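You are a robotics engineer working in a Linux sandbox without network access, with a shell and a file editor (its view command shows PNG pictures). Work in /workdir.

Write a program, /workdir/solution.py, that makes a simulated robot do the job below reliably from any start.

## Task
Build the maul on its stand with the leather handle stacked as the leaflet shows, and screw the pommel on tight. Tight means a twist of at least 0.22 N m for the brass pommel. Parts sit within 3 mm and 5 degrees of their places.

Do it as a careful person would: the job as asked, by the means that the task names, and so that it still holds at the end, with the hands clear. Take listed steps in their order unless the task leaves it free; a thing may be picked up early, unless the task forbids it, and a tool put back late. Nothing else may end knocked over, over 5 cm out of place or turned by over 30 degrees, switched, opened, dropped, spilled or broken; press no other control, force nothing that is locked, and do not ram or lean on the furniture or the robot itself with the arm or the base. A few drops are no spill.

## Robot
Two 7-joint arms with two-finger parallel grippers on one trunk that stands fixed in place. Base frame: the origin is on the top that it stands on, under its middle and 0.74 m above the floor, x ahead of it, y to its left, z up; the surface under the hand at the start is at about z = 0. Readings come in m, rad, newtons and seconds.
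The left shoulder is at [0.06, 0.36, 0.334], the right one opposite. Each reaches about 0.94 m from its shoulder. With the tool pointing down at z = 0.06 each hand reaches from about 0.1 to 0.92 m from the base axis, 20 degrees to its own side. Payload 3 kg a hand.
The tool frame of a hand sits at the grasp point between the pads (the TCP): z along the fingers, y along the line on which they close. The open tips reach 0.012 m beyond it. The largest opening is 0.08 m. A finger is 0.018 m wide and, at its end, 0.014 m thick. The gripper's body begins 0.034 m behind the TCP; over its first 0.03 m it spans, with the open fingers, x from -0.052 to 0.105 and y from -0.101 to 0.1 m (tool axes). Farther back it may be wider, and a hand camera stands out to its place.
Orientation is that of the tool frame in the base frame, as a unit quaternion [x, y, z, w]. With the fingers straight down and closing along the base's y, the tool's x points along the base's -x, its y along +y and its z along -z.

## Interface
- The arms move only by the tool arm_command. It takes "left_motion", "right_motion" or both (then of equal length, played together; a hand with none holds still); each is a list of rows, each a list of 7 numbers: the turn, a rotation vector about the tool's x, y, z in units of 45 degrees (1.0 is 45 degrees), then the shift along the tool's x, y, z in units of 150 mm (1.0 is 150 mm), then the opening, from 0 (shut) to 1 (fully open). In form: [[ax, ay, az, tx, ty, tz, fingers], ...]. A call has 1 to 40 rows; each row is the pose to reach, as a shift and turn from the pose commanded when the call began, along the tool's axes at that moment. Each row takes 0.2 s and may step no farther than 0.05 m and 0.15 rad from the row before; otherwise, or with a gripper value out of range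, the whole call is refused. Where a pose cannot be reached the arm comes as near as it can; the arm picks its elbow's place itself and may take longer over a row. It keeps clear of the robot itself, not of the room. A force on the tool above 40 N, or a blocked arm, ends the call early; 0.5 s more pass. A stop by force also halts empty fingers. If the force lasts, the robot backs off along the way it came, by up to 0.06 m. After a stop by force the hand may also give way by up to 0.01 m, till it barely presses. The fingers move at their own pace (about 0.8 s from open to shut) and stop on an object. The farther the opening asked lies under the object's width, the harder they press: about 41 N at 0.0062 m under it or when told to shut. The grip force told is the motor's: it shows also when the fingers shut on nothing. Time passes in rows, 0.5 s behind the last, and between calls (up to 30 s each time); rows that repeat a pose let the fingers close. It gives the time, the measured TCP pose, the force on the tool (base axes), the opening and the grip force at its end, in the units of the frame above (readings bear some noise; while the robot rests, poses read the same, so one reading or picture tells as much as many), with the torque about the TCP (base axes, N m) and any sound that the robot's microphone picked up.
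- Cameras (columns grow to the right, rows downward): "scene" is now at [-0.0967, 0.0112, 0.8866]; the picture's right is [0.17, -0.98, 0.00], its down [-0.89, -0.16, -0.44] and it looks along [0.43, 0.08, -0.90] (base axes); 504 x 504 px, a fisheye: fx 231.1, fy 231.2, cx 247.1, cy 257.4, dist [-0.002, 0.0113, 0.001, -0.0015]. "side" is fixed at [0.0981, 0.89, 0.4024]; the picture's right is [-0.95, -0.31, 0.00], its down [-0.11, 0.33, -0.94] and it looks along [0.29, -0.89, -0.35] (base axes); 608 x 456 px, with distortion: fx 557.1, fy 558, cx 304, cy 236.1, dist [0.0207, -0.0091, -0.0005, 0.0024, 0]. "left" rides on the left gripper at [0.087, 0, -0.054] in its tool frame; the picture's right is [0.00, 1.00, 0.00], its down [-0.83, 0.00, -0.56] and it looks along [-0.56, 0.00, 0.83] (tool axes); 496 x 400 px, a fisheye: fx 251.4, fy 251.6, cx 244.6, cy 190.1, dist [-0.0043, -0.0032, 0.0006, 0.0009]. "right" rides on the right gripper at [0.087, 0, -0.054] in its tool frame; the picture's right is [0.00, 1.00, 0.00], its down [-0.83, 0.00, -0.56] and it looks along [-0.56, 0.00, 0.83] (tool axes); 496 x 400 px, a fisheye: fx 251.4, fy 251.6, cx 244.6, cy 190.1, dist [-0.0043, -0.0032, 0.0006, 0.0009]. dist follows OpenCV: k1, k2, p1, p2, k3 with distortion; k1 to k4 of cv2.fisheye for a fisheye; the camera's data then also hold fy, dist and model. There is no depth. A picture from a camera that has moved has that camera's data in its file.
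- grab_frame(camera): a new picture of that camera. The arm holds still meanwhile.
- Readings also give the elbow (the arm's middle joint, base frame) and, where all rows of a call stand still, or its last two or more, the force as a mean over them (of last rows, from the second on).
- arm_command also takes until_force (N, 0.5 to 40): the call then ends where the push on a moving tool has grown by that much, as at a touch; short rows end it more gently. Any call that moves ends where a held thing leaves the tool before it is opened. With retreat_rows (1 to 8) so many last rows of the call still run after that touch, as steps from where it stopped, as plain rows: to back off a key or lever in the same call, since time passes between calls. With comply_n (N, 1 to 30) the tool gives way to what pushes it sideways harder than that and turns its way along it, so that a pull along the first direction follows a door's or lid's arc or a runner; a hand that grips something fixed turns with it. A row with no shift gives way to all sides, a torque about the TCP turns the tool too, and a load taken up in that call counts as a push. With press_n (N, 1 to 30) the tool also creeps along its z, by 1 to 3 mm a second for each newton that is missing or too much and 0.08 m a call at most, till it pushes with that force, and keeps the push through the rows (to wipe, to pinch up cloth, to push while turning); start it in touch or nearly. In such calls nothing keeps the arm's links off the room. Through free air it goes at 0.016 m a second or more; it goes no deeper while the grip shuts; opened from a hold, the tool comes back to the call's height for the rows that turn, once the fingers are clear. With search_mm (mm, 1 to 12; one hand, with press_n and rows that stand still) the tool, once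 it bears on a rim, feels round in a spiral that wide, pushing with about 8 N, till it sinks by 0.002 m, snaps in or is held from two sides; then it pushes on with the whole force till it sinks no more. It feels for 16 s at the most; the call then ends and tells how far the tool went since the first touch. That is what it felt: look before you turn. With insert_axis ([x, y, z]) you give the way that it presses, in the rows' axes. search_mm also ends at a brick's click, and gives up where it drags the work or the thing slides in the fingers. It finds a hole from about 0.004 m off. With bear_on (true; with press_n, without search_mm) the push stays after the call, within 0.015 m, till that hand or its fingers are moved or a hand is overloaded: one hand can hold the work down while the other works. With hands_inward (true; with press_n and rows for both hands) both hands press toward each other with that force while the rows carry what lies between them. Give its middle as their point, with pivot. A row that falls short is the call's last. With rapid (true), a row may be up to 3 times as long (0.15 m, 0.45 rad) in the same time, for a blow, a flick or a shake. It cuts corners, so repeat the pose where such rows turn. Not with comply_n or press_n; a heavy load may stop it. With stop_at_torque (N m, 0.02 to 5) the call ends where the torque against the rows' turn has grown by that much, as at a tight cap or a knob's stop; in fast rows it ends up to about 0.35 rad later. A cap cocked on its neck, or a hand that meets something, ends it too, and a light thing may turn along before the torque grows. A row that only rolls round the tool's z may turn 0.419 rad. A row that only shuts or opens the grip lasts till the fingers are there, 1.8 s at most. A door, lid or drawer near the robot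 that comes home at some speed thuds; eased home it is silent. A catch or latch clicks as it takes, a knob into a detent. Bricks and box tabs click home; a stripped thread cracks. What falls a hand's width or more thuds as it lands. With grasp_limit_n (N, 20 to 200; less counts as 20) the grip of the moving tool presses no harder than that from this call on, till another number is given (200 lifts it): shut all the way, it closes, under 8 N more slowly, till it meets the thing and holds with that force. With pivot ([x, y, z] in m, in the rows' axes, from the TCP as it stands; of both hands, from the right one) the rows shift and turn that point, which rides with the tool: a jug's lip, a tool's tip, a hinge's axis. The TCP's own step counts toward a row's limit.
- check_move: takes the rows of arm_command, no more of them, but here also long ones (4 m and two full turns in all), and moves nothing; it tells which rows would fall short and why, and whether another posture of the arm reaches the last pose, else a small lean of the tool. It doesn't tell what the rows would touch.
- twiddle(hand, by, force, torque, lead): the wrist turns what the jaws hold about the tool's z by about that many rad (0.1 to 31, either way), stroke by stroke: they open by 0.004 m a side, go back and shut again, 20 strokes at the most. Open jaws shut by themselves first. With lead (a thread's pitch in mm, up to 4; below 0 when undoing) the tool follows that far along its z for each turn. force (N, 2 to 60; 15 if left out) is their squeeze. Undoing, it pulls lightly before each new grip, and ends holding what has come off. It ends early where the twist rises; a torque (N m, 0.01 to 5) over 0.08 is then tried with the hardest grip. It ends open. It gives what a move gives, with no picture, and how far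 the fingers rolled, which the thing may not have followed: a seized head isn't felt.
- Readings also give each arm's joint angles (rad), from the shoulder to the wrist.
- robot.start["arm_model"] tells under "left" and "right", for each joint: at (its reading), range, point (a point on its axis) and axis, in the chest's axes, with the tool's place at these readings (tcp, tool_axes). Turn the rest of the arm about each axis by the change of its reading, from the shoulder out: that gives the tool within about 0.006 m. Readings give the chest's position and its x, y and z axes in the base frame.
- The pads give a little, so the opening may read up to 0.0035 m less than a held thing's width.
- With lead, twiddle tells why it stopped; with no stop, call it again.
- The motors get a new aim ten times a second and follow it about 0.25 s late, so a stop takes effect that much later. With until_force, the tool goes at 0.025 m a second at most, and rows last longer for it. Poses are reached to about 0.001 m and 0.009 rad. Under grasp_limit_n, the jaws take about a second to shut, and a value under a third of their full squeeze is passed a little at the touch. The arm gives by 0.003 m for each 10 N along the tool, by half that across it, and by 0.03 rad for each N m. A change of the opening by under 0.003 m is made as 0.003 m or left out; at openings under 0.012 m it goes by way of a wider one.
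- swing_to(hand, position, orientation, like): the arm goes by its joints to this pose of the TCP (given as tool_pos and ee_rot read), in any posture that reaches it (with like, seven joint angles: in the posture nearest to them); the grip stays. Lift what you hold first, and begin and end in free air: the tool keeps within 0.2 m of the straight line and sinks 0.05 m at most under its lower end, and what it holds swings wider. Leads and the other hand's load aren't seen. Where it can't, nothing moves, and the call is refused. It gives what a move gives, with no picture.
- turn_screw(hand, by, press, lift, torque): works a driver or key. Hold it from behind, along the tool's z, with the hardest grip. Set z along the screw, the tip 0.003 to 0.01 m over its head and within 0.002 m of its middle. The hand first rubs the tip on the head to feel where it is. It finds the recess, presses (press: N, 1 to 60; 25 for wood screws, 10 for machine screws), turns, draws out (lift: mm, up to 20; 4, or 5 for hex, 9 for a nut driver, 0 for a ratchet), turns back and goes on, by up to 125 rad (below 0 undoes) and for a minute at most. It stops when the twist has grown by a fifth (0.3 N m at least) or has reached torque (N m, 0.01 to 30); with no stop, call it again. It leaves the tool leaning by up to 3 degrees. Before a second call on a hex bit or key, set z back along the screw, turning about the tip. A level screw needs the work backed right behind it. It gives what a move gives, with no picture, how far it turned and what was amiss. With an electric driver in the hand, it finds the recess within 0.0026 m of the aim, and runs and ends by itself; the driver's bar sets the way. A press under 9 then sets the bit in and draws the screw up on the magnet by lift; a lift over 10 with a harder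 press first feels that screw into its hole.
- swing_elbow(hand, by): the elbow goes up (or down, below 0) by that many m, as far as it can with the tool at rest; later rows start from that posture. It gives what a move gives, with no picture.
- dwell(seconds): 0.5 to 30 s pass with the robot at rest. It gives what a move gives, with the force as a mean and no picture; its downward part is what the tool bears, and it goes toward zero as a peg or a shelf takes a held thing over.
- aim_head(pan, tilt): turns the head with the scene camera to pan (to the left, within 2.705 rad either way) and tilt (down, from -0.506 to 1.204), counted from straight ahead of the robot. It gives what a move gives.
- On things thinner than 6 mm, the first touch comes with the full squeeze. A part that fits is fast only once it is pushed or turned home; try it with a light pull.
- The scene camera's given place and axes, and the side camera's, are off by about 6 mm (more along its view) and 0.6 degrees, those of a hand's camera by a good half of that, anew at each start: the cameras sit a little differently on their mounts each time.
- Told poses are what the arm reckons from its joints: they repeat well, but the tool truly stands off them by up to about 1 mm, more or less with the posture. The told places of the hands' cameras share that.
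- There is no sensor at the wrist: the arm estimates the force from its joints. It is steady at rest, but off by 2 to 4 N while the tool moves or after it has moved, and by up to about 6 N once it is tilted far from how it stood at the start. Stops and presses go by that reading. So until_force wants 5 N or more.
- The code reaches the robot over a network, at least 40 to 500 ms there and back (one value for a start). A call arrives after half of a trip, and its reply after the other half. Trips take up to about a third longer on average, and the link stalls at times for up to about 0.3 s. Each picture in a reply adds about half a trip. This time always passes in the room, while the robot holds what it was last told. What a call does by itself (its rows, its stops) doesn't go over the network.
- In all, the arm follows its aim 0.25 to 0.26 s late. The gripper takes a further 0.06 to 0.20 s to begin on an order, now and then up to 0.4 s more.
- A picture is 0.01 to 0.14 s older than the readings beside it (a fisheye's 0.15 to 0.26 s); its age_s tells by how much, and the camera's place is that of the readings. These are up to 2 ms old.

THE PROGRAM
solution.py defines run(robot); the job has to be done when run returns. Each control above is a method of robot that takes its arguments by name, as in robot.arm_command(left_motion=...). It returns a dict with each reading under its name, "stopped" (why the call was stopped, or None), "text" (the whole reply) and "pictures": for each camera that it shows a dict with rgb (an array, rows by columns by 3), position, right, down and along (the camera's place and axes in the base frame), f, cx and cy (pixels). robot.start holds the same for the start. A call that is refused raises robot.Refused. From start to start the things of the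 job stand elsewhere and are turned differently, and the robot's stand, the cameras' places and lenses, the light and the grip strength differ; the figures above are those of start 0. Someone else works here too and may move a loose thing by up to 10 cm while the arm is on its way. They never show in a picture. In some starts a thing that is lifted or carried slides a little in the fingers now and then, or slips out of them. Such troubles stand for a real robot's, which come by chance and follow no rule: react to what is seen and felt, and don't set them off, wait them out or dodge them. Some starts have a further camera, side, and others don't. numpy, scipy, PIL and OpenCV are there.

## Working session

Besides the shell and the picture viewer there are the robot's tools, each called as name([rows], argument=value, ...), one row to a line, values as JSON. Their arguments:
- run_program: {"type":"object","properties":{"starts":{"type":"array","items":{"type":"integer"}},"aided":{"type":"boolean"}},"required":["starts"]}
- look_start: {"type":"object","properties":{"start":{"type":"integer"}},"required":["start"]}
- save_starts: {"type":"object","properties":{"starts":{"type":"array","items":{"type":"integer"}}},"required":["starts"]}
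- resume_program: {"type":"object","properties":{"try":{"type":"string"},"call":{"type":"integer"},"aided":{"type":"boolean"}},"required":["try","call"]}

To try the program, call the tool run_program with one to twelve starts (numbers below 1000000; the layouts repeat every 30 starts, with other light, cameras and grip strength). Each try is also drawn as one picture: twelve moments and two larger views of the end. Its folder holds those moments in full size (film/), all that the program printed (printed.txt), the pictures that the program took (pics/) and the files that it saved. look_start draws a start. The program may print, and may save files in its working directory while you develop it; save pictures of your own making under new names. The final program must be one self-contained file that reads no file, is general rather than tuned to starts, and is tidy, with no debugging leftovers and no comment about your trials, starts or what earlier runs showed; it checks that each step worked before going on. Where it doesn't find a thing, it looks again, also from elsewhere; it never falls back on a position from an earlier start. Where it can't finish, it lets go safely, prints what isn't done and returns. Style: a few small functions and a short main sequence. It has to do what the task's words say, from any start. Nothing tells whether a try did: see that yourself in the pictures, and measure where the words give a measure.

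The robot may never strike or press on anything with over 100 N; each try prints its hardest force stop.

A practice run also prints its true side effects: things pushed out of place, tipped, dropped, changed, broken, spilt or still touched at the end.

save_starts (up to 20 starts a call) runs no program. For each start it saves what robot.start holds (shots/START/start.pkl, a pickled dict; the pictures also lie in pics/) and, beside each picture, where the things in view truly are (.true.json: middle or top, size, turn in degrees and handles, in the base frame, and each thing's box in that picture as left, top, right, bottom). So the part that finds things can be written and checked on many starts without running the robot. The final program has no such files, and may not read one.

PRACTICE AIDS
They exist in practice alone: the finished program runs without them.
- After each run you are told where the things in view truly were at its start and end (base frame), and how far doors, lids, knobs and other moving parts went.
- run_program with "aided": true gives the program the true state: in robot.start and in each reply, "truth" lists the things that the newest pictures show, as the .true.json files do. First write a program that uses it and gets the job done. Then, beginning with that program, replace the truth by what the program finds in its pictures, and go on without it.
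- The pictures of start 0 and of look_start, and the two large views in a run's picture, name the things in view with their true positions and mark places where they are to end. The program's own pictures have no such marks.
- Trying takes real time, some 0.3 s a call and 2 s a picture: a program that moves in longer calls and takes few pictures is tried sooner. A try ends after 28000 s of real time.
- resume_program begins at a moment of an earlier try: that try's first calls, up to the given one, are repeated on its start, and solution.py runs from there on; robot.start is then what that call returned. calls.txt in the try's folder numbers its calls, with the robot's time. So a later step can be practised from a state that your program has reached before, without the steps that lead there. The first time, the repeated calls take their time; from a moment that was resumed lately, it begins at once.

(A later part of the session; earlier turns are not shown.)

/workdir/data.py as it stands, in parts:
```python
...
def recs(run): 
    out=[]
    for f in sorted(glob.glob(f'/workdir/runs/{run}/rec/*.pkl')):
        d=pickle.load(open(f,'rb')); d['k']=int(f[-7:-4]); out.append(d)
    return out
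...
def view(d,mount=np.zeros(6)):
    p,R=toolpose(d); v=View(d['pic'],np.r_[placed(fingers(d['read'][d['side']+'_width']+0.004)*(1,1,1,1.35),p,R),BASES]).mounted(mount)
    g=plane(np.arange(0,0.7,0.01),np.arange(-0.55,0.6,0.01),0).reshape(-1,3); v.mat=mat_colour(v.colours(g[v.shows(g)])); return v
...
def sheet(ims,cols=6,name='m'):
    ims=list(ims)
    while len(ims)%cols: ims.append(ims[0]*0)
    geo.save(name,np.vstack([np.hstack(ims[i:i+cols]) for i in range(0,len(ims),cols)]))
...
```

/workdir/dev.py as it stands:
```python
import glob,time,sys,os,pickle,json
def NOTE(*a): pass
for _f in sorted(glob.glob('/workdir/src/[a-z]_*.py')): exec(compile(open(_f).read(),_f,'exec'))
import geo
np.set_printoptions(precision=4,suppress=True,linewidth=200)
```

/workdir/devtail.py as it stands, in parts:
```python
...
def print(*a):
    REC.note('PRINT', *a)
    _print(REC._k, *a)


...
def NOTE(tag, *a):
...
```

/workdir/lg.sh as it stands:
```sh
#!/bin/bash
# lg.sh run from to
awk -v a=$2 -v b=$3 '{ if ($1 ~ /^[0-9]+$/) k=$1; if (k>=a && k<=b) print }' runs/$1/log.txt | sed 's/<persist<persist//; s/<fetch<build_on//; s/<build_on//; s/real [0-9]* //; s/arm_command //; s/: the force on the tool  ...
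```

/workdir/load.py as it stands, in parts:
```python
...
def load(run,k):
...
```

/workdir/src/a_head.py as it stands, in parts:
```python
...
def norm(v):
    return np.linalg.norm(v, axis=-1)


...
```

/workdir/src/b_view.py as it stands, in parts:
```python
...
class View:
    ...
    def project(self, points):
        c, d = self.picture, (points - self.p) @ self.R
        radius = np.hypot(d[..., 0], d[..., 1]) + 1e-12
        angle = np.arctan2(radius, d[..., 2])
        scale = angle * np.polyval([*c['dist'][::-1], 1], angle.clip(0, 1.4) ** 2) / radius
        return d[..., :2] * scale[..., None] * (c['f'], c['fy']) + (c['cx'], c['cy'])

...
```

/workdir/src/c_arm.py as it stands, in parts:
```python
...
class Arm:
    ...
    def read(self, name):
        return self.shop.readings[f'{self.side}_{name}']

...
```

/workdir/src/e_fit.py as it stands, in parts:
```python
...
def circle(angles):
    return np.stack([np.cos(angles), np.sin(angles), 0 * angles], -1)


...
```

```bash
cd /workdir; ./lg.sh 031_start128 452 466 330; echo; ./lg.sh 031_start128 352 362 330; echo;  ./lg.sh 031_start128 168 179 400
```

```text
452 t=674.0 swing_to left swing_straight<swing<take_up<approach<pick [0.4297, 0.3236, 0.4241] w 0.0528 F [-2.0, -0.3, -0.5] q [-0.168, -0.401, 0.211, 2.197, 0.089, 1.637, 0.012]   
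453 t=675.9 swing_to right swing_straight<swing<take_up<approach<pick [0.3162, -0.2226, 0.0995] w 0.0526 F [-0.5, -0.7, -0.5] q [0.422, 0.038, 0.124, 2.716, -0.155, 0.908, -0.108]   
454 t=677.0 dwell right take_up<approach<pick [0.3164, -0.2227, 0.0997] w 0.0526 F [-0.6, -0.6, -0.5] q   {'seconds': 0.5} 
455 PIC right look<approach<pick
456 t=678.4 right move<reach<approach<pick [0.2773, -0.1825, 0.0686] w 0.0726 F [-0.9, 0.4, 0.2] q    
457 PIC right look<approach<pick
   NOTE 457 seen washer [washer p[ 0.2603 -0.1994  0.0176] tilt0.1 sc0.70 err[-0.3 -0.6 -0.1]] [washer p[ 0.2605 -0.2002  0.0175] tilt0.1 sc0.90 err[-0.5  0.2  0. ]] 0.588
458 t=680.0 right move<reach<pick [0.2709, -0.1892, 0.0517] w 0.0466 F [-0.7, 1.3, -0.1] q    
459 t=681.9 right move<reach<pick [0.2608, -0.1986, 0.0264] w 0.0466 F [-1.8, 0.6, 0.8] q   {'until_force': 8} 
460 t=683.4 right grip<pick [0.2607, -0.1989, 0.0262] w 0.0312 F [-1.8, 0.6, 0.3] q    
461 t=684.5 right move<pick [0.2714, -0.189, 0.0522] w 0.0312 F [-1.4, 1.3, -1.7] q    
462 t=686.1 right move<pick [0.2707, -0.1884, 0.1116] w 0.0312 F [-2.3, 0.1, -1.0] q    
463 t=687.5 swing_to right swing_straight<swing<take_up<present<put_on [0.3634, -0.2082, 0.1601] w 0.0 F [-0.5, 2.1, -1.4] q [0.354, -0.063, 0.113, 2.602, 0.0, 1.042, 0.229] ('OFF', [0.17, -0.07, 0.22, 2.55, 0.02, 1.07, 0.31])  stopped (right hand): the held thing left the tool; the commanded pose is now the measured one
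PRINT the washer slipped out of the fingers; trying again
464 t=688.9 right grip<let_go [0.3626, -0.2079, 0.1593] w 0.0502 F [-1.5, -0.4, -2.6] q    
465 t=690.8 right move<raise_hands<let_go [0.3624, -0.208, 0.2856] w 0.0502 F [-1.4, 0.9, -1.7] q    
466 t=692.4 swing_to right swing_straight<swing<raise_hands<let_go [0.4299, -0.3247, 0.4242] w 0.0502 F [-1.2, 2.3, -1.5] q [-0.168, -0.403, 0.209, 2.197, 0.087, 1.637, 0.005]   

352 t=537.8 dwell right take_up<approach<pick [0.406, -0.1692, 0.1033] w 0.053 F [-1.0, -0.4, -0.1] q   {'seconds': 0.5} 
353 PIC right look<approach<pick
354 t=539.3 right move<reach<approach<pick [0.4004, -0.1139, 0.0739] w 0.073 F [-0.5, -0.5, -0.3] q    
355 PIC right look<approach<pick
   NOTE 355 seen tan disc [tan disc p[ 0.3906 -0.1202  0.0084] tilt0.2 sc0.57 err[-0.6 -0.9  0.7]] [tan disc p[ 0.3897 -0.1208  0.0094] tilt0.1 sc0.90 err[ 0.3 -0.2 -0.3]] 0.516
356 t=540.9 right move<reach<pick [0.3973, -0.1163, 0.0536] w 0.047 F [-3.2, 1.5, 0.3] q    
357 t=542.9 right move<reach<pick [0.3908, -0.1198, 0.0245] w 0.047 F [-0.2, 2.8, -0.3] q   {'until_force': 8} 
358 t=544.0 right grip<pick [0.3908, -0.1198, 0.0246] w 0.0312 F [-2.0, 2.2, 0.3] q    
359 t=545.4 right move<pick [0.397, -0.1168, 0.0538] w 0.0312 F [-1.0, 1.2, -1.7] q    
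360 t=547.1 right move<pick [0.3976, -0.1149, 0.1145] w 0.0312 F [-1.4, 1.1, -1.5] q    
361 t=548.4 swing_to right swing_straight<swing<take_up<present<put_on [0.4216, -0.113, 0.1579] w 0.0 F [-1.4, 0.6, -0.2] q [0.429, 0.08, 0.155, 2.435, 0.04, 0.857, 0.101] ('OFF', [0.27, -0.3, 0.13, 2.06, 0.3, 1.47, 0.13])  heard: thud | stopped (right hand): the held thing left the tool; the commanded pose is now the measured o
PRINT the tan disc slipped out of the fingers; trying again
362 t=549.7 right grip<let_go [0.4216, -0.113, 0.1563] w 0.0504 F [-1.5, 0.7, -0.7] q    

168 PIC left look<approach<pick
   NOTE 168 seen turquoise spacer [turquoise spacer p[0.2606 0.41   0.0173] tilt0.1 sc0.61 err[-0.6 -0.   0.2]] [turquoise spacer p[0.2599 0.4102 0.0169] tilt0.1 sc0.92 err[ 0.1 -0.2  0.6]] 0.58
169 t=271.0 left move<reach<pick [0.2855, 0.4163, 0.0469] w 0.0472 F [-2.2, 1.0, 1.0] q    
170 t=273.1 left move<reach<pick [0.2634, 0.411, 0.0254] w 0.0472 F [-2.6, 1.5, -0.5] q   {'until_force': 8} 
171 t=274.6 left grip<pick [0.2627, 0.4112, 0.0252] w 0.0312 F [-2.0, 1.8, -0.4] q    
172 t=275.9 left move<pick [0.2858, 0.4171, 0.0458] w 0.0312 F [-1.1, -0.4, -0.5] q    
173 t=277.7 left move<pick [0.284, 0.4165, 0.1055] w 0.0312 F [0.3, 0.8, -1.4] q    
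174 t=280.3 swing_to left swing_straight<swing<take_up<present<put_on [0.4934, 0.2803, 0.4195] w 0.0312 F [-0.4, 1.1, -2.0] q [0.026, -0.267, 0.152, 2.103, 0.003, 1.475, 0.206]   
175 t=282.7 swing_to left swing_straight<swing<take_up<present<put_on [0.3992, 0.0595, 0.248] w 0.0312 F [-0.9, -0.2, -0.7] q [0.257, 0.319, 0.372, 1.909, 0.192, 1.707, 0.37]   
176 t=283.8 dwell right take_up<present<put_on [0.4301, -0.3241, 0.4237] w 0.0532 F [-0.7, 0.7, -0.7] q   {'seconds': 0.5} 
177 PIC left look<measure<put_on
   NOTE 177 measure left [turquoise spacer p[0.3986 0.0595 0.2403] tilt20.3 sc0.55 err[-1.8  0.2 -0.6]] [stand p[0.3541 0.0689 0.    ] tilt0.0 sc0.61 err[-1.1  0.1  0.5]]
   NOTE 177 prior [turquoise spacer p[0.3969 0.06   0.24  ] tilt0.2 sc0.92 err[-0.9  0.  -0.5]]
   NOTE 177 guard 0.875 [0.049 0.042 0.035 0.03  0.027 0.025 0.022 0.013 0.003]
178 t=286.1 left move<reach<put_on [0.3625, 0.0658, 0.2469] w 0.0312 F [-0.6, -0.5, -1.0] q    
PRINT the left hand fell short; trying again
179 t=287.2 left move<let_go [0.3624, 0.0661, 0.2873] w 0.0312 F [-1.6, 0.7, -2.0] q    
```

View /workdir/runs/031_start128/film.png

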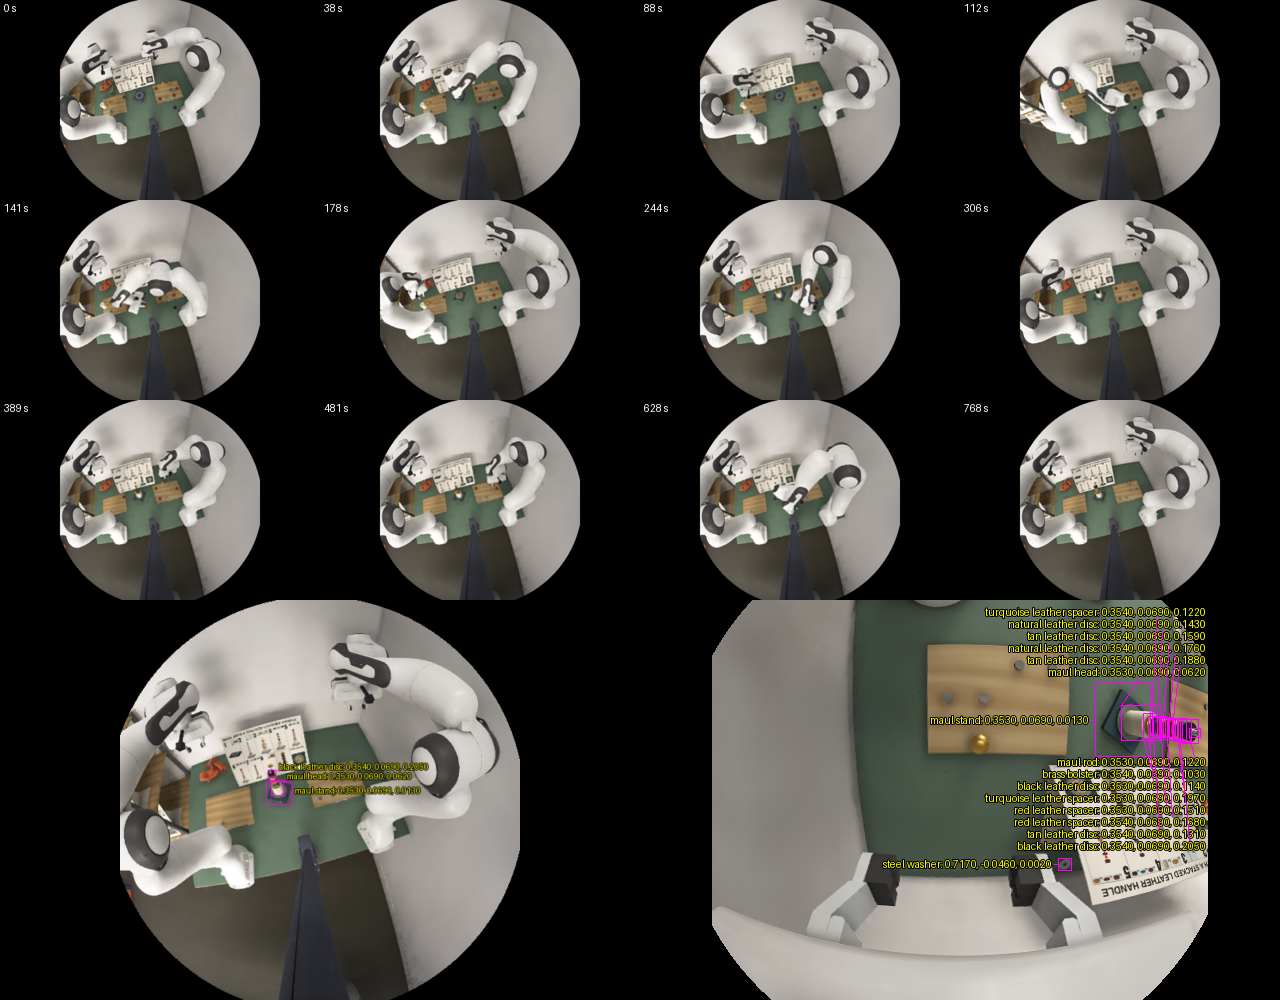

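```bash
cd /workdir && cat cm.py; ls runs/031_start128/rec | tr '\n' ' ' | tail -c 260; cat > t.py <<'EOF'
from data import *
D=[d for d in recs('031_start128') if d['k']>463]
ims=[]
for d in D[:12]:
    v=view(d); im=d['pic']['rgb'].copy(); u=v.project(np.array([0.717,-0.046,0.002])); cv2.circle(im,tuple(int(x) for x in u),14,(255,0,255),1); cv2.putText(im,str(d['k']),(5,15),0,.5,(255,255,0)); ims.append(im)
c=cv2.imread('runs/031_start128/crops/177_measure_00.png')[...,::-1]
ims[0]=cv2.resize(c,(496,400))
sheet(ims,4)
s=pickle.load(open(sorted(glob.glob('runs/031_start128/state/*.pkl'))[-1],'rb')); print(s['room'])
EOF
python t.py
```

```text
import sys,glob,cv2,numpy as np
# cm.py cols glob...
fs=[f for g in sys.argv[2:] for f in sorted(glob.glob('/workdir/runs/'+g))]
ims=[]
for f in fs:
    i=cv2.imread(f); cv2.putText(i,f.split('/')[3][4:],(3,295),0,0.42,(0,255,255),1); ims.append(i)
c=int(sys.argv[1])
while len(ims)%c: ims.append(ims[0]*0)
cv2.imwrite('/workdir/v/m.png',np.vstack([np.hstack(ims[i:i+c]) for i in range(0,len(ims),c)])); print(len(fs))
pkl 391.pkl 393.pkl 402.pkl 408.pkl 412.pkl 414.pkl 424.pkl 430.pkl 434.pkl 436.pkl 445.pkl 451.pkl 455.pkl 457.pkl 469.pkl 472.pkl 475.pkl 479.pkl 482.pkl 485.pkl 489.pkl 492.pkl 495.pkl 499.pkl 502.pkl 505.pkl 509.pkl 512.pkl 515.pkl 519.pkl 522.pkl 525.pkl {'far': np.float64(0.74), 'right': np.float64(-0.5379999999999996), 'left': np.float64(0.6580000000000015), 'leaflet': array([0.46 , 0.086, 0.   ]), 'leaflet_yaw': np.float64(0.0)}
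```

View /workdir/v/m.png

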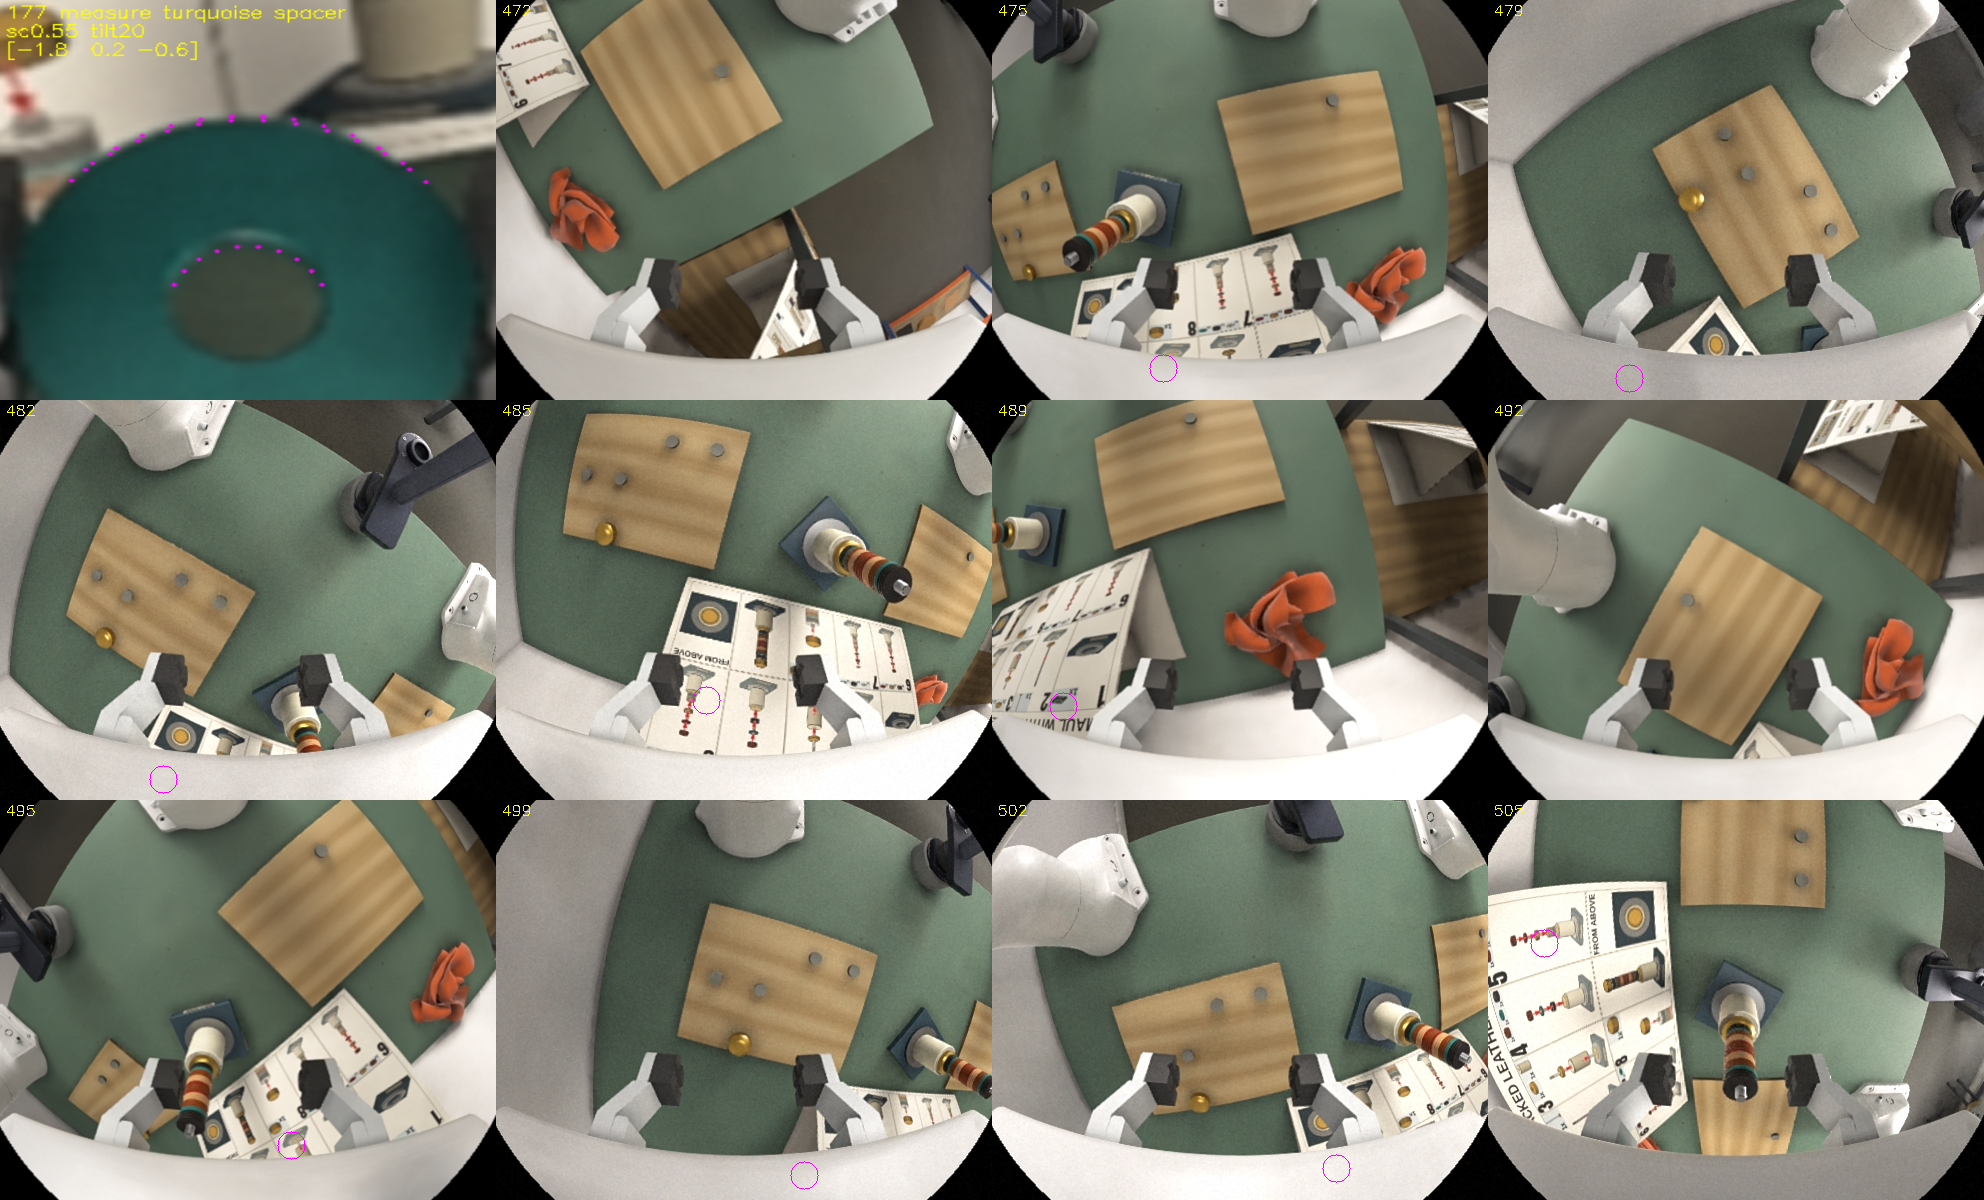

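```bash
cd /workdir && cat > t.py <<'EOF'
import re,glob,numpy as np
n=0
for f in sorted(glob.glob('runs/0[23][0-9]_*/log.txt')):
    L=open(f).read().split('\n')
    for i,l in enumerate(L):
        m=re.match(r'\s+NOTE (\d+) measure (\w+) \[(.*?) p\[.*?\] tilt([\d.]+) sc([\d.]+) err\[(.*?)\]',l)
        if not m or int(f[5:8])<24: continue
        p=re.search(r'tilt([\d.]+) sc[\d.]+ err\[(.*?)\]',L[i+1]); n+=1
        if not p: continue
        e=np.array(m[6].split(),float); ep=np.array(p[2].split(),float)
        if float(m[4])>5 or np.hypot(*e[:2])>2.2 or np.linalg.norm(ep)>3:
            low=[x.split('lowered')[1].split('[')[1].rstrip('] ') for x in L[i:i+40] if 'lowered' in x and m[3] in x]
            print(f[5:-8],m[1],m[3],'tilt',m[4],'sc',m[5],e,'| prior',p[1],ep,'| tries',len(low))
print(n)
EOF
python t.py; python -c "
import pickle;d=pickle.load(open('/workdir/runs/031_start128/rec/177.pkl','rb'));print([t for t in d['read']['truth'] if 'turq' in t['name']])"
```

```text
024_start37 42 rod tilt 0.2 sc 0.52 [ 1.4  0.3 -2.5] | prior 0.2 [ 1.2  0.3 -2.9] | tries 1
024_start37 267 tan disc tilt 5.1 sc 0.49 [-0.9 -0.2  1.3] | prior 0.1 [ 0.1 -0.2  1. ] | tries 1
024_start41 95 black disc tilt 0.5 sc 0.59 [-1.7 -0.1 -2. ] | prior 0.1 [-2.  -0.1 -2.3] | tries 1
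024_start42 293 washer tilt 5.2 sc 0.48 [-1.5 -0.5  0.6] | prior 0.2 [-1.6 -0.6 -0.5] | tries 1
025_start42 184 tan disc tilt 3.7 sc 0.55 [-2.6 -0.1  1.4] | prior 0.3 [-3.8 -0.2  1.5] | tries 1
025_start42 219 natural disc tilt 5.3 sc 0.55 [-1.7  0.7 -0.6] | prior 0.1 [-1.1  0.6 -0.6] | tries 1
025_start42 289 washer tilt 6.1 sc 0.49 [-1.9 -0.8  1.3] | prior 0.3 [-1.6 -0.6 -0.4] | tries 1
025_start52 95 black disc tilt 0.3 sc 0.59 [0.1 2.2 0.2] | prior 0.4 [0.4 2.1 0.3] | tries 1
025_start55 77 bolster tilt 1.1 sc 0.53 [ 1.4 -0.9 -2.4] | prior 0.2 [ 1.8 -1.2 -2.5] | tries 1
025_start59 43 rod tilt 0.1 sc 0.56 [-0.1  1.2 -0.4] | prior 0.1 [ 0.9  2.4 -1.7] | tries 1
026_start38 285 natural disc tilt 5.1 sc 0.46 [0.9 0.2 0.3] | prior 0.3 [0.3 1.2 0.1] | tries 1
026_start47 131 rod tilt 0.1 sc 0.42 [-0.7  1.1  6.8] | prior 0.1 [-1.4  0.7  9. ] | tries 1
026_start47 374 black disc tilt 9.8 sc 0.54 [-2.1 -0.7  2.6] | prior 0.1 [-1.  -0.4  0.5] | tries 2
026_start47 395 washer tilt 0.4 sc 0.47 [-0.1  0.1 -5.3] | prior 0.2 [-0.2  0.1 -5.3] | tries 1
026_start51 77 rod tilt 0.1 sc 0.56 [ 0.5 -0.2  4.3] | prior 0.1 [ 0.7 -1.2  6.5] | tries 1
026_start54 75 rod tilt 0.1 sc 0.39 [ 1.1 -0.6 -3.3] | prior 0.1 [ 0.7 -0.8 -3.4] | tries 1
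026_start56 189 red spacer tilt 5.3 sc 0.54 [ 0.8 -0.4  1.8] | prior 0.2 [ 1.3 -0.4  0.9] | tries 1
026_start56 260 tan disc tilt 0.9 sc 0.56 [-2.3  0.5  0.5] | prior 0.0 [-1.8  0.4 -0.2] | tries 1
026_start89 77 rod tilt 0.1 sc 0.49 [ 1.3 -2.8 -4.7] | prior 0.2 [ 0.8 -3.1 -5.7] | tries 5
026_start89 284 natural disc tilt 1.2 sc 0.60 [-2.1 -0.7  2.5] | prior 0.2 [-1.4 -0.3  0.7] | tries 1
029_start106 264 natural disc tilt 1.7 sc 0.55 [-0.2  0.1 -1.1] | prior 0.3 [-0.2  0.1 -4. ] | tries 1
029_start106 390 black disc tilt 0.8 sc 0.51 [-0.9  0.3 -0.1] | prior 0.2 [-0.8  0.3 -3.5] | tries 1
029_start107 154 turquoise spacer tilt 5.6 sc 0.54 [0.1 0.6 1.2] | prior 0.4 [0.8 0.6 0.2] | tries 1
029_start49 227 natural disc tilt 1.3 sc 0.54 [-1.  -1.6 -2.1] | prior 0.2 [-1.4 -2.7 -5.5] | tries 1
029_start49 264 turquoise spacer tilt 5.9 sc 0.57 [-0.3  0.2  0.1] | prior 0.1 [-0.1  0.4 -0.6] | tries 1
029_start49 304 washer tilt 5.2 sc 0.63 [-0.9  0.6 -0.4] | prior 0.1 [-1.   0.6 -2.8] | tries 1
029_start68 148 turquoise spacer tilt 0.8 sc 0.61 [-2.2 -0.1 -0.3] | prior 0.1 [-1.8 -0.  -0.5] | tries 1
029_start68 268 natural disc tilt 5.5 sc 0.66 [-2.3 -0.7  0.1] | prior 0.1 [-1.1 -0.3 -0.6] | tries 1
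029_start68 287 tan disc tilt 0.3 sc 0.59 [-2.2  1.1  1.4] | prior 0.2 [-1.4  0.9 -0.6] | tries 1
029_start77 258 tan disc tilt 1.5 sc 0.58 [-2.6  0.4  1.3] | prior 0.1 [-2.2  0.3  1.1] | tries 1
029_start77 317 natural disc tilt 5.5 sc 0.61 [-0.3 -0.  -1.5] | prior 0.3 [ 0.2 -0.3 -0.4] | tries 1
029_start77 373 black disc tilt 0.1 sc 0.58 [-2.3 -0.2  2. ] | prior 0.1 [-2.2 -0.1 -0.2] | tries 1
029_start84 113 bolster tilt 0.2 sc 0.49 [ 1.2  0.3 -1.8] | prior 0.1 [ 1.3  0.2 -2.8] | tries 1
029_start84 263 natural disc tilt 5.4 sc 0.54 [ 0.8  0.6 -1.6] | prior 0.2 [ 0.9  0.6 -0.8] | tries 1
031_start128 177 turquoise spacer tilt 20.3 sc 0.55 [-1.8  0.2 -0.6] | prior 0.2 [-0.9  0.  -0.5] | tries 0
031_start128 402 tan disc tilt 5.1 sc 0.59 [ 1.3 -1.6  1.2] | prior 0.1 [ 0.7 -1.   0.1] | tries 1
031_start139 144 turquoise spacer tilt 5.4 sc 0.56 [ 0.3 -0.4  0.3] | prior 0.2 [ 0.7 -0.1 -0.4] | tries 1
031_start144 95 rod tilt 0.1 sc 0.48 [-0.4  0.6 -1.7] | prior 0.1 [ 0.   0.8 -3.8] | tries 1
031_start144 135 bolster tilt 0.5 sc 0.47 [ 1.1  0.5 -3.1] | prior 0.1 [ 1.2  0.5 -3.1] | tries 1
031_start148 366 washer tilt 0.2 sc 0.67 [-2.2 -0.5 -0.2] | prior 0.2 [-2.3 -0.5 -0.9] | tries 1
608
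[{'name': 'turquoise leather spacer', 'centre': [0.396, 0.06, 0.242], 'size': [0.033, 0.033, 0.005], 'yaw': -119.0, 'tilt': 0, 'foot_top_z': [0.24, 0.245]}, {'name': 'turquoise leather spacer', 'centre': [0.33, -0.27, 0.02], 'size': [0.033, 0.033, 0.005], 'yaw': -90.0, 'tilt': 0, 'foot_top_z': [0.017, 0.022]}]
```

```bash
cd /workdir && cat > t.py <<'EOF'
import re,glob,numpy as np,pickle
n=0
for f in sorted(glob.glob('runs/0[123][0-9]_*/log.txt')):
    L=open(f).read().split('\n')
    for i,l in enumerate(L):
        m=re.match(r'\s+NOTE (\d+) measure (\w+) \[(.*?) p\[(.*?)\] tilt([\d.]+) sc([\d.]+) err\[(.*?)\]',l)
        if not m: continue
        try: d=pickle.load(open(f[:-7]+'rec/%03d.pkl'%int(m[1]),'rb'))
        except Exception: continue
        p=np.array(m[4].split(),float); T=[t for t in d['read']['truth'] if m[3].split()[0] in t['name']]
        if not T: continue
        t=min(T,key=lambda t:np.linalg.norm(t['centre']-p)); n+=1
        if t.get('tilt',0)>=2 or float(m[5])>6: print(f[5:-8],m[1],m[3],'fit',m[5],'true',t.get('tilt'),m[7])
print(n)
EOF
python t.py
```

```text
019_start1 130 black disc fit 1.8 true 8 -0.3 -0.4  1. Traceback (most recent call last):
  File "/workdir/t.py", line 10, in <module>
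    p=np.array(m[4].split(),float); T=[t for t in d['read']['truth'] if m[3].split()[0] in t['name']]
ValueError: could not convert string to float: '0.2405]'
```

```bash
cd /workdir && sed -i 's/p\\\[(\.\*?)\\\] tilt(\[\\d\.\]+) sc(\[\\d\.\]+) err/p\\[([^\\]]*)\\] tilt([\\d.]+) sc([\\d.]+) err/; s/\\\[(\.\*?) p/\\[([a-z ]*) p/' t.py && grep re.match t.py && python t.py
```

```text
        m=re.match(r'\s+NOTE (\d+) measure (\w+) \[([a-z ]*) p\[([^\]]*)\] tilt([\d.]+) sc([\d.]+) err\[(.*?)\]',l)
019_start1 130 black disc fit 1.8 true 8 -0.3 -0.4  1. 
019_start2 168 red spacer fit 9.0 true 0 -2.4  0.3  3.3
019_start2 276 black disc fit 0.6 true 5 -0.9  1.1  0.5
019_start21 227 natural disc fit 0.5 true 2 -0.6  1.5  0.2
019_start21 245 tan disc fit 0.9 true 2 -2.5 -1.1  1.2
019_start3 93 bolster fit 10.5 true 0 -5.3  2.   6.9
019_start4 206 tan disc fit 4.2 true 13 -0.1  1.5  0.2
019_start4 244 natural disc fit 0.8 true 2  1.1  1.8 -1.2
019_start5 62 rod fit 0.6 true 4 -3.1 -4.7 -3.4
019_start5 129 rod fit 0.7 true 3 -2.5 -1.7 -5.6
023_start17 313 red spacer fit 0.8 true 10 -0.9 -0.2  1.1
023_start19 158 natural disc fit 1.1 true 2 -0.3 -0.6  0.1
023_start23 117 black disc fit 0.8 true 9 0.1 0.5 1.1
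023_start23 267 tan disc fit 4.5 true 2 -0.9  0.4  0.6
023_start5 78 bolster fit 0.9 true 2 -1.5  0.9 -1.3
023_start5 285 black disc fit 0.7 true 3 -1.8 -0.9  0.3
023_start8 134 black disc fit 9.0 true 1  1.5 -0.7 -0.3
023_start8 153 turquoise spacer fit 15.3 true 0 -0.6  0.  -0.7
023_start8 194 natural disc fit 0.8 true 2  0.6  0.5 -0.2
023_start8 322 black disc fit 1.2 true 2 -0.5  0.7 -0.3
024_start36 172 natural disc fit 0.2 true 3 -0.6  0.5  1.5
024_start36 208 tan disc fit 0.9 true 2 -0.8 -0.2  0.9
024_start36 264 tan disc fit 0.4 true 3  0.9  0.6 -0. 
024_start37 156 tan disc fit 0.9 true 3  0.4 -0.6 -1. 
024_start37 323 washer fit 1.2 true 2 -1. -1.  1.
024_start41 95 black disc fit 0.5 true 3 -1.7 -0.1 -2. 
025_start42 289 washer fit 6.1 true 1 -1.9 -0.8  1.3
025_start50 148 natural disc fit 1.5 true 3  0.5  0.1 -2.5
025_start55 99 black disc fit 1.4 true 2 -0.3  0.1  0.3
025_start58 222 natural disc fit 1.7 true 3  0.1 -0.6 -0.3
025_start59 81 bolster fit 1.8 true 3  0.6  0.5 -2.6
026_start38 285 natural disc fit 5.1 true 4 0.9 0.2 0.3
026_start47 374 black disc fit 9.8 true 0 -2.1 -0.7  2.6
026_start51 278 tan disc fit 1.2 true 2 -0.3 -0.1  1. 
026_start54 129 black disc fit 4.6 true 2 -2.1 -0.2  0.3
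026_start88 226 natural disc fit 2.8 true 4  0.2  0.  -0.2
026_start88 280 black disc fit 0.5 true 3  0.5 -0.5  0.9
026_start89 158 black disc fit 0.6 true 2  0.3  0.  -0.7
029_start106 337 natural disc fit 0.2 true 2  0.2 -0.1  0.8
029_start49 227 natural disc fit 1.3 true 3 -1.  -1.6 -2.1
029_start49 304 washer fit 5.2 true 3 -0.9  0.6 -0.4
029_start68 268 natural disc fit 5.5 true 7 -2.3 -0.7  0.1
029_start68 325 black disc fit 1.4 true 2 -0.8  0.8  0.6
029_start77 297 red spacer fit 0.5 true 3 -2.  -0.   3.1
029_start78 176 tan disc fit 0.4 true 2 -0.6  0.3 -1.5
029_start78 277 red spacer fit 1.1 true 180  0.1 -1.5  1.3
029_start84 132 black disc fit 4.4 true 2  0.1 -0.7  1.7
029_start84 298 turquoise spacer fit 0.4 true 3  0.7  0.9 -0.7
031_start128 177 turquoise spacer fit 20.3 true 0 -1.8  0.2 -0.6
031_start128 445 black disc fit 4.3 true 2 -0.6  1.3  0.9
031_start136 242 natural disc fit 0.8 true 2  0.3 -0.1 -0.3
031_start136 284 tan disc fit 0.3 true 2 -0.9  1.  -1.3
031_start137 352 turquoise spacer fit 0.5 true 6 0.2 0.3 2.3
031_start137 394 washer fit 1.1 true 4  0.3  0.  -0.7
031_start138 220 tan disc fit 0.4 true 2 -1.4  0.4 -1.1
031_start144 354 black disc fit 4.9 true 2  0.5 -0.3  1.7
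031_start148 286 natural disc fit 1.0 true 2  0.7 -0.2 -1.2
031_start148 346 black disc fit 0.7 true 2 -1.   0.2  2. 
031_start166 176 black disc fit 4.4 true 2 -0.9  0.4  0. 
031_start166 318 natural disc fit 0.2 true 2 -1.4  0.3  0.6
793
```

```bash
cd /workdir && ./lg.sh 031_start136 43 76 250 | grep -v "PIC\|dwell"; echo; ./lg.sh 031_start166 50 66 300 | grep -v "PIC\|dwell"; echo; ./lg.sh 031_start148 86 95 250 | grep -v "PIC\|dwell"; grep -c REFUSED runs/031*/log.txt; grep -h "heard" runs/031*/log.txt | sed 's/.*\(swing_to\|arm_command\|dwell\) [a-z]* \([a-z_<]*\).*heard: \([a-z, ]*\).*/\2 \3/' | sed 's/<persist.*<run/ /' | sort | uniq -c
```

```text
43 t=83.2 swing_to left swing_straight<swing<take_up<look_at<calibrate<prepare [0.3529, 0.0845, 0.1333] w 0.08 F [-1.2, -1.1, 0.7] q [0.372, -0.026, 0.387, 2.721, 0.03, 0.449, 0.469] ('OFF', [0.79, -0.03, -0.04, 2.72, -0.0, 0.45, 0.49])  
   NOTE 45 calib left [ 0.762  3.163 -2.694 -0.092  0.394  1.254] [stand p[0.3405 0.0906 0.0006] tilt0.0 sc0.62 err[ 0.5  0.4 -0.1]] [0.675 0.71  0.694 0.692]
STEP 45 build_on rod
46 t=106.9 swing_to left swing_straight<swing<take_up<approach<pick [0.2904, 0.2528, 0.2302] w 0.08 F [-1.1, -0.1, -2.1] q [0.4, -0.124, -0.337, 2.602, 0.426, 1.635, 0.187]   
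47 t=109.7 swing_to left swing_straight<swing<take_up<approach<pick [0.4186, 0.3996, 0.1275] w 0.08 F [0.0, -1.8, -0.6] q [1.173, 0.649, -1.463, 2.536, 1.091, 1.4, -0.183]   
48 t=112.1 swing_to left swing_straight<swing<take_up<approach<pick [0.336, 0.5573, 0.1028] w 0.08 F [1.2, 0.1, 0.1] q [1.382, 1.452, -1.414, 2.827, 1.635, 1.211, 0.248]   
51 t=115.9 left move<reach<approach<pick [0.3161, 0.6083, 0.0732] w 0.08 F [1.5, -0.2, 1.5] q    
   NOTE 52 seen rod [rod p[0.3183 0.6132 0.026 ] tilt110.1 sc0.56 err[19.1  1.3 -5.5]] [rod p[0.3161 0.6149 0.0258] tilt110.2 sc0.65 err[19.2 -0.5 -5.1]] 0.533
53 t=118.6 left move<reach<pick [0.3183, 0.6123, 0.0547] w 0.062 F [0.7, -0.5, 0.7] q    
54 t=121.1 left move<reach<pick [0.3181, 0.6172, 0.0245] w 0.062 F [0.3, -0.7, 0.8] q   {'until_force': 8} 
55 t=122.9 left grip<pick [0.3181, 0.6172, 0.0246] w 0.05 F [0.6, -0.8, 0.6] q    
56 t=125.4 left move<pick [0.3274, 0.5385, 0.0809] w 0.05 F [1.1, -0.2, -1.0] q    
57 t=127.7 left move<pick [0.3882, 0.5386, 0.1403] w 0.0499 F [1.1, -0.8, -2.0] q    
PRINT no free way for the left arm
58 t=132.9 swing_to left swing_straight<swing<take_up<set_down [0.4595, 0.5092, 0.1499] w 0.0499 F [0.8, -0.1, -1.0] q [1.422, 1.225, -1.468, 2.538, 1.04, 0.942, -0.113]   
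59 t=136.2 swing_to left swing_straight<swing<take_up<set_down [0.4637, 0.555, 0.5243] w 0.0499 F [0.3, -1.7, -1.2] q [1.23, 0.48, -1.798, 1.646, -0.124, 1.932, -1.602]   
60 t=138.6 swing_to left swing_straight<swing<take_up<set_down [0.5139, 0.1631, 0.3695] w 0.0499 F [0.5, 0.6, -2.2] q [1.463, 0.312, -1.058, 1.74, -0.082, 1.766, -0.939]   
61 t=141.3 swing_to left swing_straight<swing<take_up<set_down [0.3908, -0.0894, 0.2853] w 0.0498 F [-0.1, -1.3, -2.6] q [1.307, -0.005, -0.454, 2.285, 0.745, 0.709, -1.267] ('OFF', [1.13, -0.01, -0.27, 2.29, 0.75, 0.7, -1.27])  
62 t=144.5 swing_to left swing_straight<swing<take_up<set_down [0.2265, 0.0346, 0.0819] w 0.0496 F [0.1, 0.0, -1.7] q [0.796, 0.211, 0.22, 2.536, 0.213, 0.84, -2.805]   
64 t=147.4 left move<reach<set_down [0.2259, 0.0341, 0.0411] w 0.0496 F [-0.2, 0.1, -1.5] q    
65 t=150.5 left move<release<set_down [0.2263, 0.0336, 0.0261] w 0.0494 F [-0.3, -0.7, 1.4] q   {'until_force': 6} stopped in row 11 (left hand)
66 t=151.8 left grip<release<set_down [0.2262, 0.0336, 0.026] w 0.0775 F [-0.4, -0.6, 1.2] q    
67 t=154.1 left move<set_down [0.2458, 0.0222, 0.1003] w 0.0775 F [0.3, 0.0, 0.5] q    
68 t=159.3 swing_to left swing_straight<swing<take_up<approach<pick [0.2389, 0.0706, 0.1178] w 0.0775 F [1.6, -0.7, 0.4] q [1.312, -0.094, -0.26, 2.838, -0.607, 0.539, -0.482]   
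71 t=163.0 left move<reach<approach<pick [0.212, 0.0205, 0.0879] w 0.0494 F [1.7, -0.5, -0.3] q    
   NOTE 72 seen rod [rod p[0.234  0.0365 0.0216] tilt96.2 sc0.22 err[ 4.6 11.5  3.5]] [rod p[0.23   0.032  0.0219] tilt95.0 sc0.65 err[10.3 18.4  1.1]] 0.188
PRINT the rod is not where it was; trying again
73 t=166.4 left move<raise_hands<let_go [0.2112, 0.0215, 0.2853] w 0.0494 F [1.8, -0.5, -0.2] q    
74 t=170.1 swing_to left swing_straight<swing<raise_hands<let_go [0.4303, 0.3244, 0.4241] w 0.0494 F [-0.4, 0.1, -0.6] q [-0.168, -0.401, 0.209, 2.199, 0.087, 1.635, 0.003]   
75 t=171.8 swing_to left swing_straight<swing<take_up<look_at<survey [0.4993, 0.4384, 0.3094] w 0.0494 F [0.4, 0.7, 0.9] q [-0.23, -0.141, 0.089, 2.253, -0.086, 1.265, -0.374]   

50 t=96.6 left move<reach<approach<pick [0.3153, 0.5985, 0.0688] w 0.08 F [0.4, 0.5, -0.1] q    
   NOTE 51 seen rod [rod p[0.3167 0.6141 0.0252] tilt112.2 sc0.59 err[ 2.   2.3 -1.1]] [rod p[0.3168 0.6154 0.0257] tilt112.5 sc0.75 err[ 1.8  1.1 -1.2]] 0.56
52 t=97.9 left move<reach<pick [0.3155, 0.6054, 0.0511] w 0.062 F [-0.4, 0.4, -0.8] q    
53 t=100.2 left move<reach<pick [0.3173, 0.6184, 0.0229] w 0.062 F [1.0, 0.9, 0.0] q   {'until_force': 8} 
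54 t=102.0 left grip<pick [0.3173, 0.6184, 0.023] w 0.0503 F [0.9, 1.1, 0.2] q    
55 t=104.2 left move<pick [0.3119, 0.5332, 0.0805] w 0.0503 F [-0.1, 1.2, -1.2] q    
56 t=106.3 left move<pick [0.3713, 0.5339, 0.1392] w 0.0503 F [1.1, 1.3, -1.6] q    
57 swing_to swing_straight<swing<take_up<set_down REFUSED it found no way there; nothing moved [0.144, -0.663, -0.598, 2.87, 2.023, 0.236, -1.736] [0.425, 0.511, 0.282]
57 swing_to swing_straight<swing_straight<swing<take_up<set_down REFUSED it found no way there; nothing moved [0.249, -0.211, -0.524, 2.695, 2.17, -0.118, -1.348] [0.407, 0.535, 0.194]
57 t=109.7 swing_to left swing_straight<swing_straight<swing_straight<swing<take_up<set_down [0.3906, 0.5372, 0.1634] w 0.0503 F [1.7, 0.8, -3.3] q [0.279, 0.019, -0.473, 2.594, 2.292, -0.297, -1.211]   
58 t=111.0 swing_to left swing_straight<swing_straight<swing_straight<swing<take_up<set_down [0.4063, 0.5349, 0.1938] w 0.0503 F [1.6, 1.5, -3.1] q [0.175, -0.211, -0.435, 2.723, 2.072, -0.101, -1.225]   
59 t=112.8 swing_to left swing_straight<swing_straight<swing<take_up<set_down [0.425, 0.5109, 0.2823] w 0.0503 F [1.6, 1.7, -4.4] q [0.129, -0.658, -0.581, 2.873, 2.007, 0.239, -1.712]   
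60 t=114.4 swing_to left swing_straight<swing<take_up<set_down [0.4531, 0.1603, 0.3585] w 0.0506 F [0.2, 4.2, -1.8] q [0.494, -0.552, -0.22, 2.815, 1.979, 0.77, -2.103]   
61 t=116.9 swing_to left swing_straight<swing<take_up<set_down [0.325, 0.1227, 0.14] w 0.0496 F [-2.0, 1.4, 1.1] q [0.326, 0.195, 0.065, 2.475, 0.719, 1.304, -2.934]   
62 t=119.4 swing_to left swing_straight<swing<take_up<set_down [0.1979, 0.0057, 0.1021] w 0.0432 F [0.0, -0.3, -1.4] q [0.632, 0.417, 0.531, 2.241, -0.108, 1.295, -2.904]   
64 t=122.0 left move<reach<set_down [0.1974, 0.0068, 0.0631] w 0.0 F [-0.6, 1.1, -1.6] q    stopped in row 3 (left hand): the held thing left the tool; the commanded pose is now the measured one
PRINT the rod slipped out of the fingers; trying again
65 t=123.3 left grip<let_go [0.1975, 0.0066, 0.063] w 0.0502 F [-1.1, 1.0, -1.4] q    
66 t=125.9 left move<raise_hands<let_go [0.1974, 0.0066, 0.2851] w 0.0502 F [-1.4, 1.4, -0.6] q    

86 t=161.8 swing_to left swing_straight<swing<take_up<approach<pick [0.3897, 0.2235, 0.1026] w 0.0748 F [1.2, -1.2, -1.2] q [0.227, 0.045, 0.14, 2.695, 0.145, 0.653, 0.241] ('OFF', [0.05, 0.04, 0.32, 2.7, 0.13, 0.65, 0.25])  
89 t=165.6 left move<reach<approach<pick [0.3782, 0.1708, 0.0733] w 0.0798 F [0.2, -1.4, -0.8] q    
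   NOTE 90 seen bolster [bolster p[0.3644 0.1698 0.0103] tilt0.2 sc0.57 err[ 0.6  0.2 -0.8]] [bolster p[0.3645 0.1702 0.0098] tilt0.1 sc0.73 err[ 0.5 -0.2 -0.3]] 0.547
91 t=167.4 left move<reach<pick [0.3714, 0.17, 0.0548] w 0.0558 F [1.4, -0.1, -1.6] q    
92 t=169.7 left move<reach<pick [0.3644, 0.1697, 0.025] w 0.0558 F [0.2, -1.3, -0.7] q   {'until_force': 8} 
93 t=171.2 left grip<pick [0.3644, 0.1697, 0.025] w 0.0 F [0.0, -1.4, -0.8] q    
94 t=172.8 left grip<pick [0.3644, 0.1698, 0.025] w 0.0556 F [0.1, -1.3, -0.6] q    
PRINT the fingers did not get the bolster; trying again
95 t=175.9 left move<raise_hands<let_go [0.3656, 0.171, 0.2846] w 0.0556 F [0.3, -0.4, -0.8] q    
runs/031_start128/log.txt:0
runs/031_start136/log.txt:0
runs/031_start137/log.txt:1
runs/031_start138/log.txt:0
runs/031_start139/log.txt:0
runs/031_start144/log.txt:1
runs/031_start148/log.txt:0
runs/031_start166/log.txt:2
     13 grip<build_on<persist<persist thud
      1 swing_straight<swing<take_up<present<put_on<build_on<persist<persist thud 
```

```bash
cd /workdir && ./lg.sh 031_start148 114 130 250 | grep -v "PIC\|dwell"; cat > t.py <<'EOF'
from data import *
for d in recs('031_start148'):
    if 85<d['k']<122: print(d['k'],[(t['centre'],t['tilt']) for t in d['read']['truth'] if 'bolster' in t['name']])
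EOF
python t.py; grep -h -A4 "seen bolster" runs/0[23]*/log.txt | grep "grip<pick" | sed 's/.*pick[a-z_<]* //' | awk '{print $3,$5}' | sort | tr '\n' ';'
```

```text
116 t=211.0 swing_to right swing_straight<swing<take_up<approach<pick [0.4302, -0.3239, 0.4237] w 0.08 F [-0.7, 0.2, -1.5] q [-0.164, -0.4, 0.208, 2.197, 0.089, 1.635, 0.007]   
117 t=213.7 swing_to left swing_straight<swing<take_up<approach<pick [0.3938, 0.3127, 0.0993] w 0.0556 F [0.6, -1.1, 0.8] q [-0.054, 0.087, 0.059, 2.66, 0.485, 0.841, 0.38]   
120 t=216.7 left move<reach<approach<pick [0.3691, 0.263, 0.0697] w 0.0796 F [-0.2, -1.3, -1.8] q    
   NOTE 121 seen bolster [bolster p[0.351  0.246  0.0099] tilt0.1 sc0.57 err[ 1.   0.  -0.4]] [bolster p[0.351  0.2457 0.0098] tilt0.1 sc0.90 err[ 1.   0.3 -0.3]] 0.533
122 t=218.6 left move<reach<pick [0.3609, 0.2566, 0.0519] w 0.0556 F [0.7, -0.7, -0.5] q    
123 t=220.7 left move<reach<pick [0.3516, 0.2457, 0.0255] w 0.0556 F [1.8, -1.1, -1.9] q   {'until_force': 8} 
124 t=222.3 left grip<pick [0.3514, 0.2456, 0.0255] w 0.0403 F [0.9, -0.8, -1.0] q    
125 t=223.8 left move<pick [0.3609, 0.2573, 0.0521] w 0.0403 F [-0.1, -1.2, -1.9] q    
126 t=225.5 left move<pick [0.3623, 0.256, 0.1118] w 0.0403 F [0.4, -0.1, -2.1] q    
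127 t=227.3 swing_to left swing_straight<swing<take_up<present<put_on [0.3769, 0.0171, 0.2558] w 0.0403 F [1.8, -1.1, -1.2] q [0.471, -0.115, 0.199, 2.438, 0.686, 0.946, 1.096]   
   NOTE 129 measure left [bolster p[0.3775 0.0178 0.2404] tilt0.9 sc0.53 err[-0.4 -0.8 -0.9]] [stand p[ 0.3447 -0.02    0.    ] tilt0.0 sc0.62 err[0.3 0.  0.5]]
   NOTE 129 prior [bolster p[0.3772 0.0175 0.2402] tilt0.3 sc0.90 err[-0.2 -0.5 -0.7]]
130 t=230.2 left move<reach<put_on [0.3434, -0.0201, 0.2557] w 0.0403 F [1.2, 0.4, -2.2] q    
88 [([0.365, 0.17, 0.015], 0)]
90 [([0.365, 0.17, 0.015], 0)]
99 [([0.352, 0.246, 0.015], 0)]
102 [([0.352, 0.246, 0.015], 0)]
105 [([0.352, 0.246, 0.015], 0)]
109 [([0.352, 0.246, 0.015], 0)]
112 [([0.352, 0.246, 0.015], 0)]
115 [([0.352, 0.246, 0.015], 0)]
119 [([0.352, 0.246, 0.015], 0)]
121 [([0.352, 0.246, 0.015], 0)]
0.0158] 0.041;0.0167] 0.0409;0.0167] 0.0412;0.0191] 0.0413;0.0197] 0.0414;0.0201] 0.0405;0.0202] 0.0405;0.0202] 0.0406;0.0203] 0.041;0.0205] 0.0414;0.0209] 0.0413;0.0212] 0.0407;0.0224] 0.0406;0.0228] 0.0412;0.022] 0.0414;0.0232] 0.0414;0.0242] 0.041;0.0243] 0.041;0.0245] 0.0402;0.0245] 0.0404;0.0245] 0.0409;0.0246] 0.041;0.0246] 0.0412;0.0247] 0.0412;0.0249] 0.04;0.0249] 0.0405;0.0249] 0.0409;0.0251] 0.0413;0.0252] 0.0406;0.0254] 0.0402;0.0254] 0.0405;0.0254] 0.0409;0.0254] 0.0409;0.0254] 0.0413;0.0255] 0.0403;0.0256] 0.0401;0.0256] 0.0409;0.0257] 0.0405;0.0259] 0.0406;0.0259] 0.0406;0.0259] 0.0411;0.0259] 0.0413;0.025] 0.0;0.025] 0.0412;0.025] 0.0414;0.025] 0.0556;0.0262] 0.0403;0.0262] 0.0406;0.0262] 0.0413;0.0263] 0.0408;0.0263] 0.0408;0.0264] 0.0405;
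```

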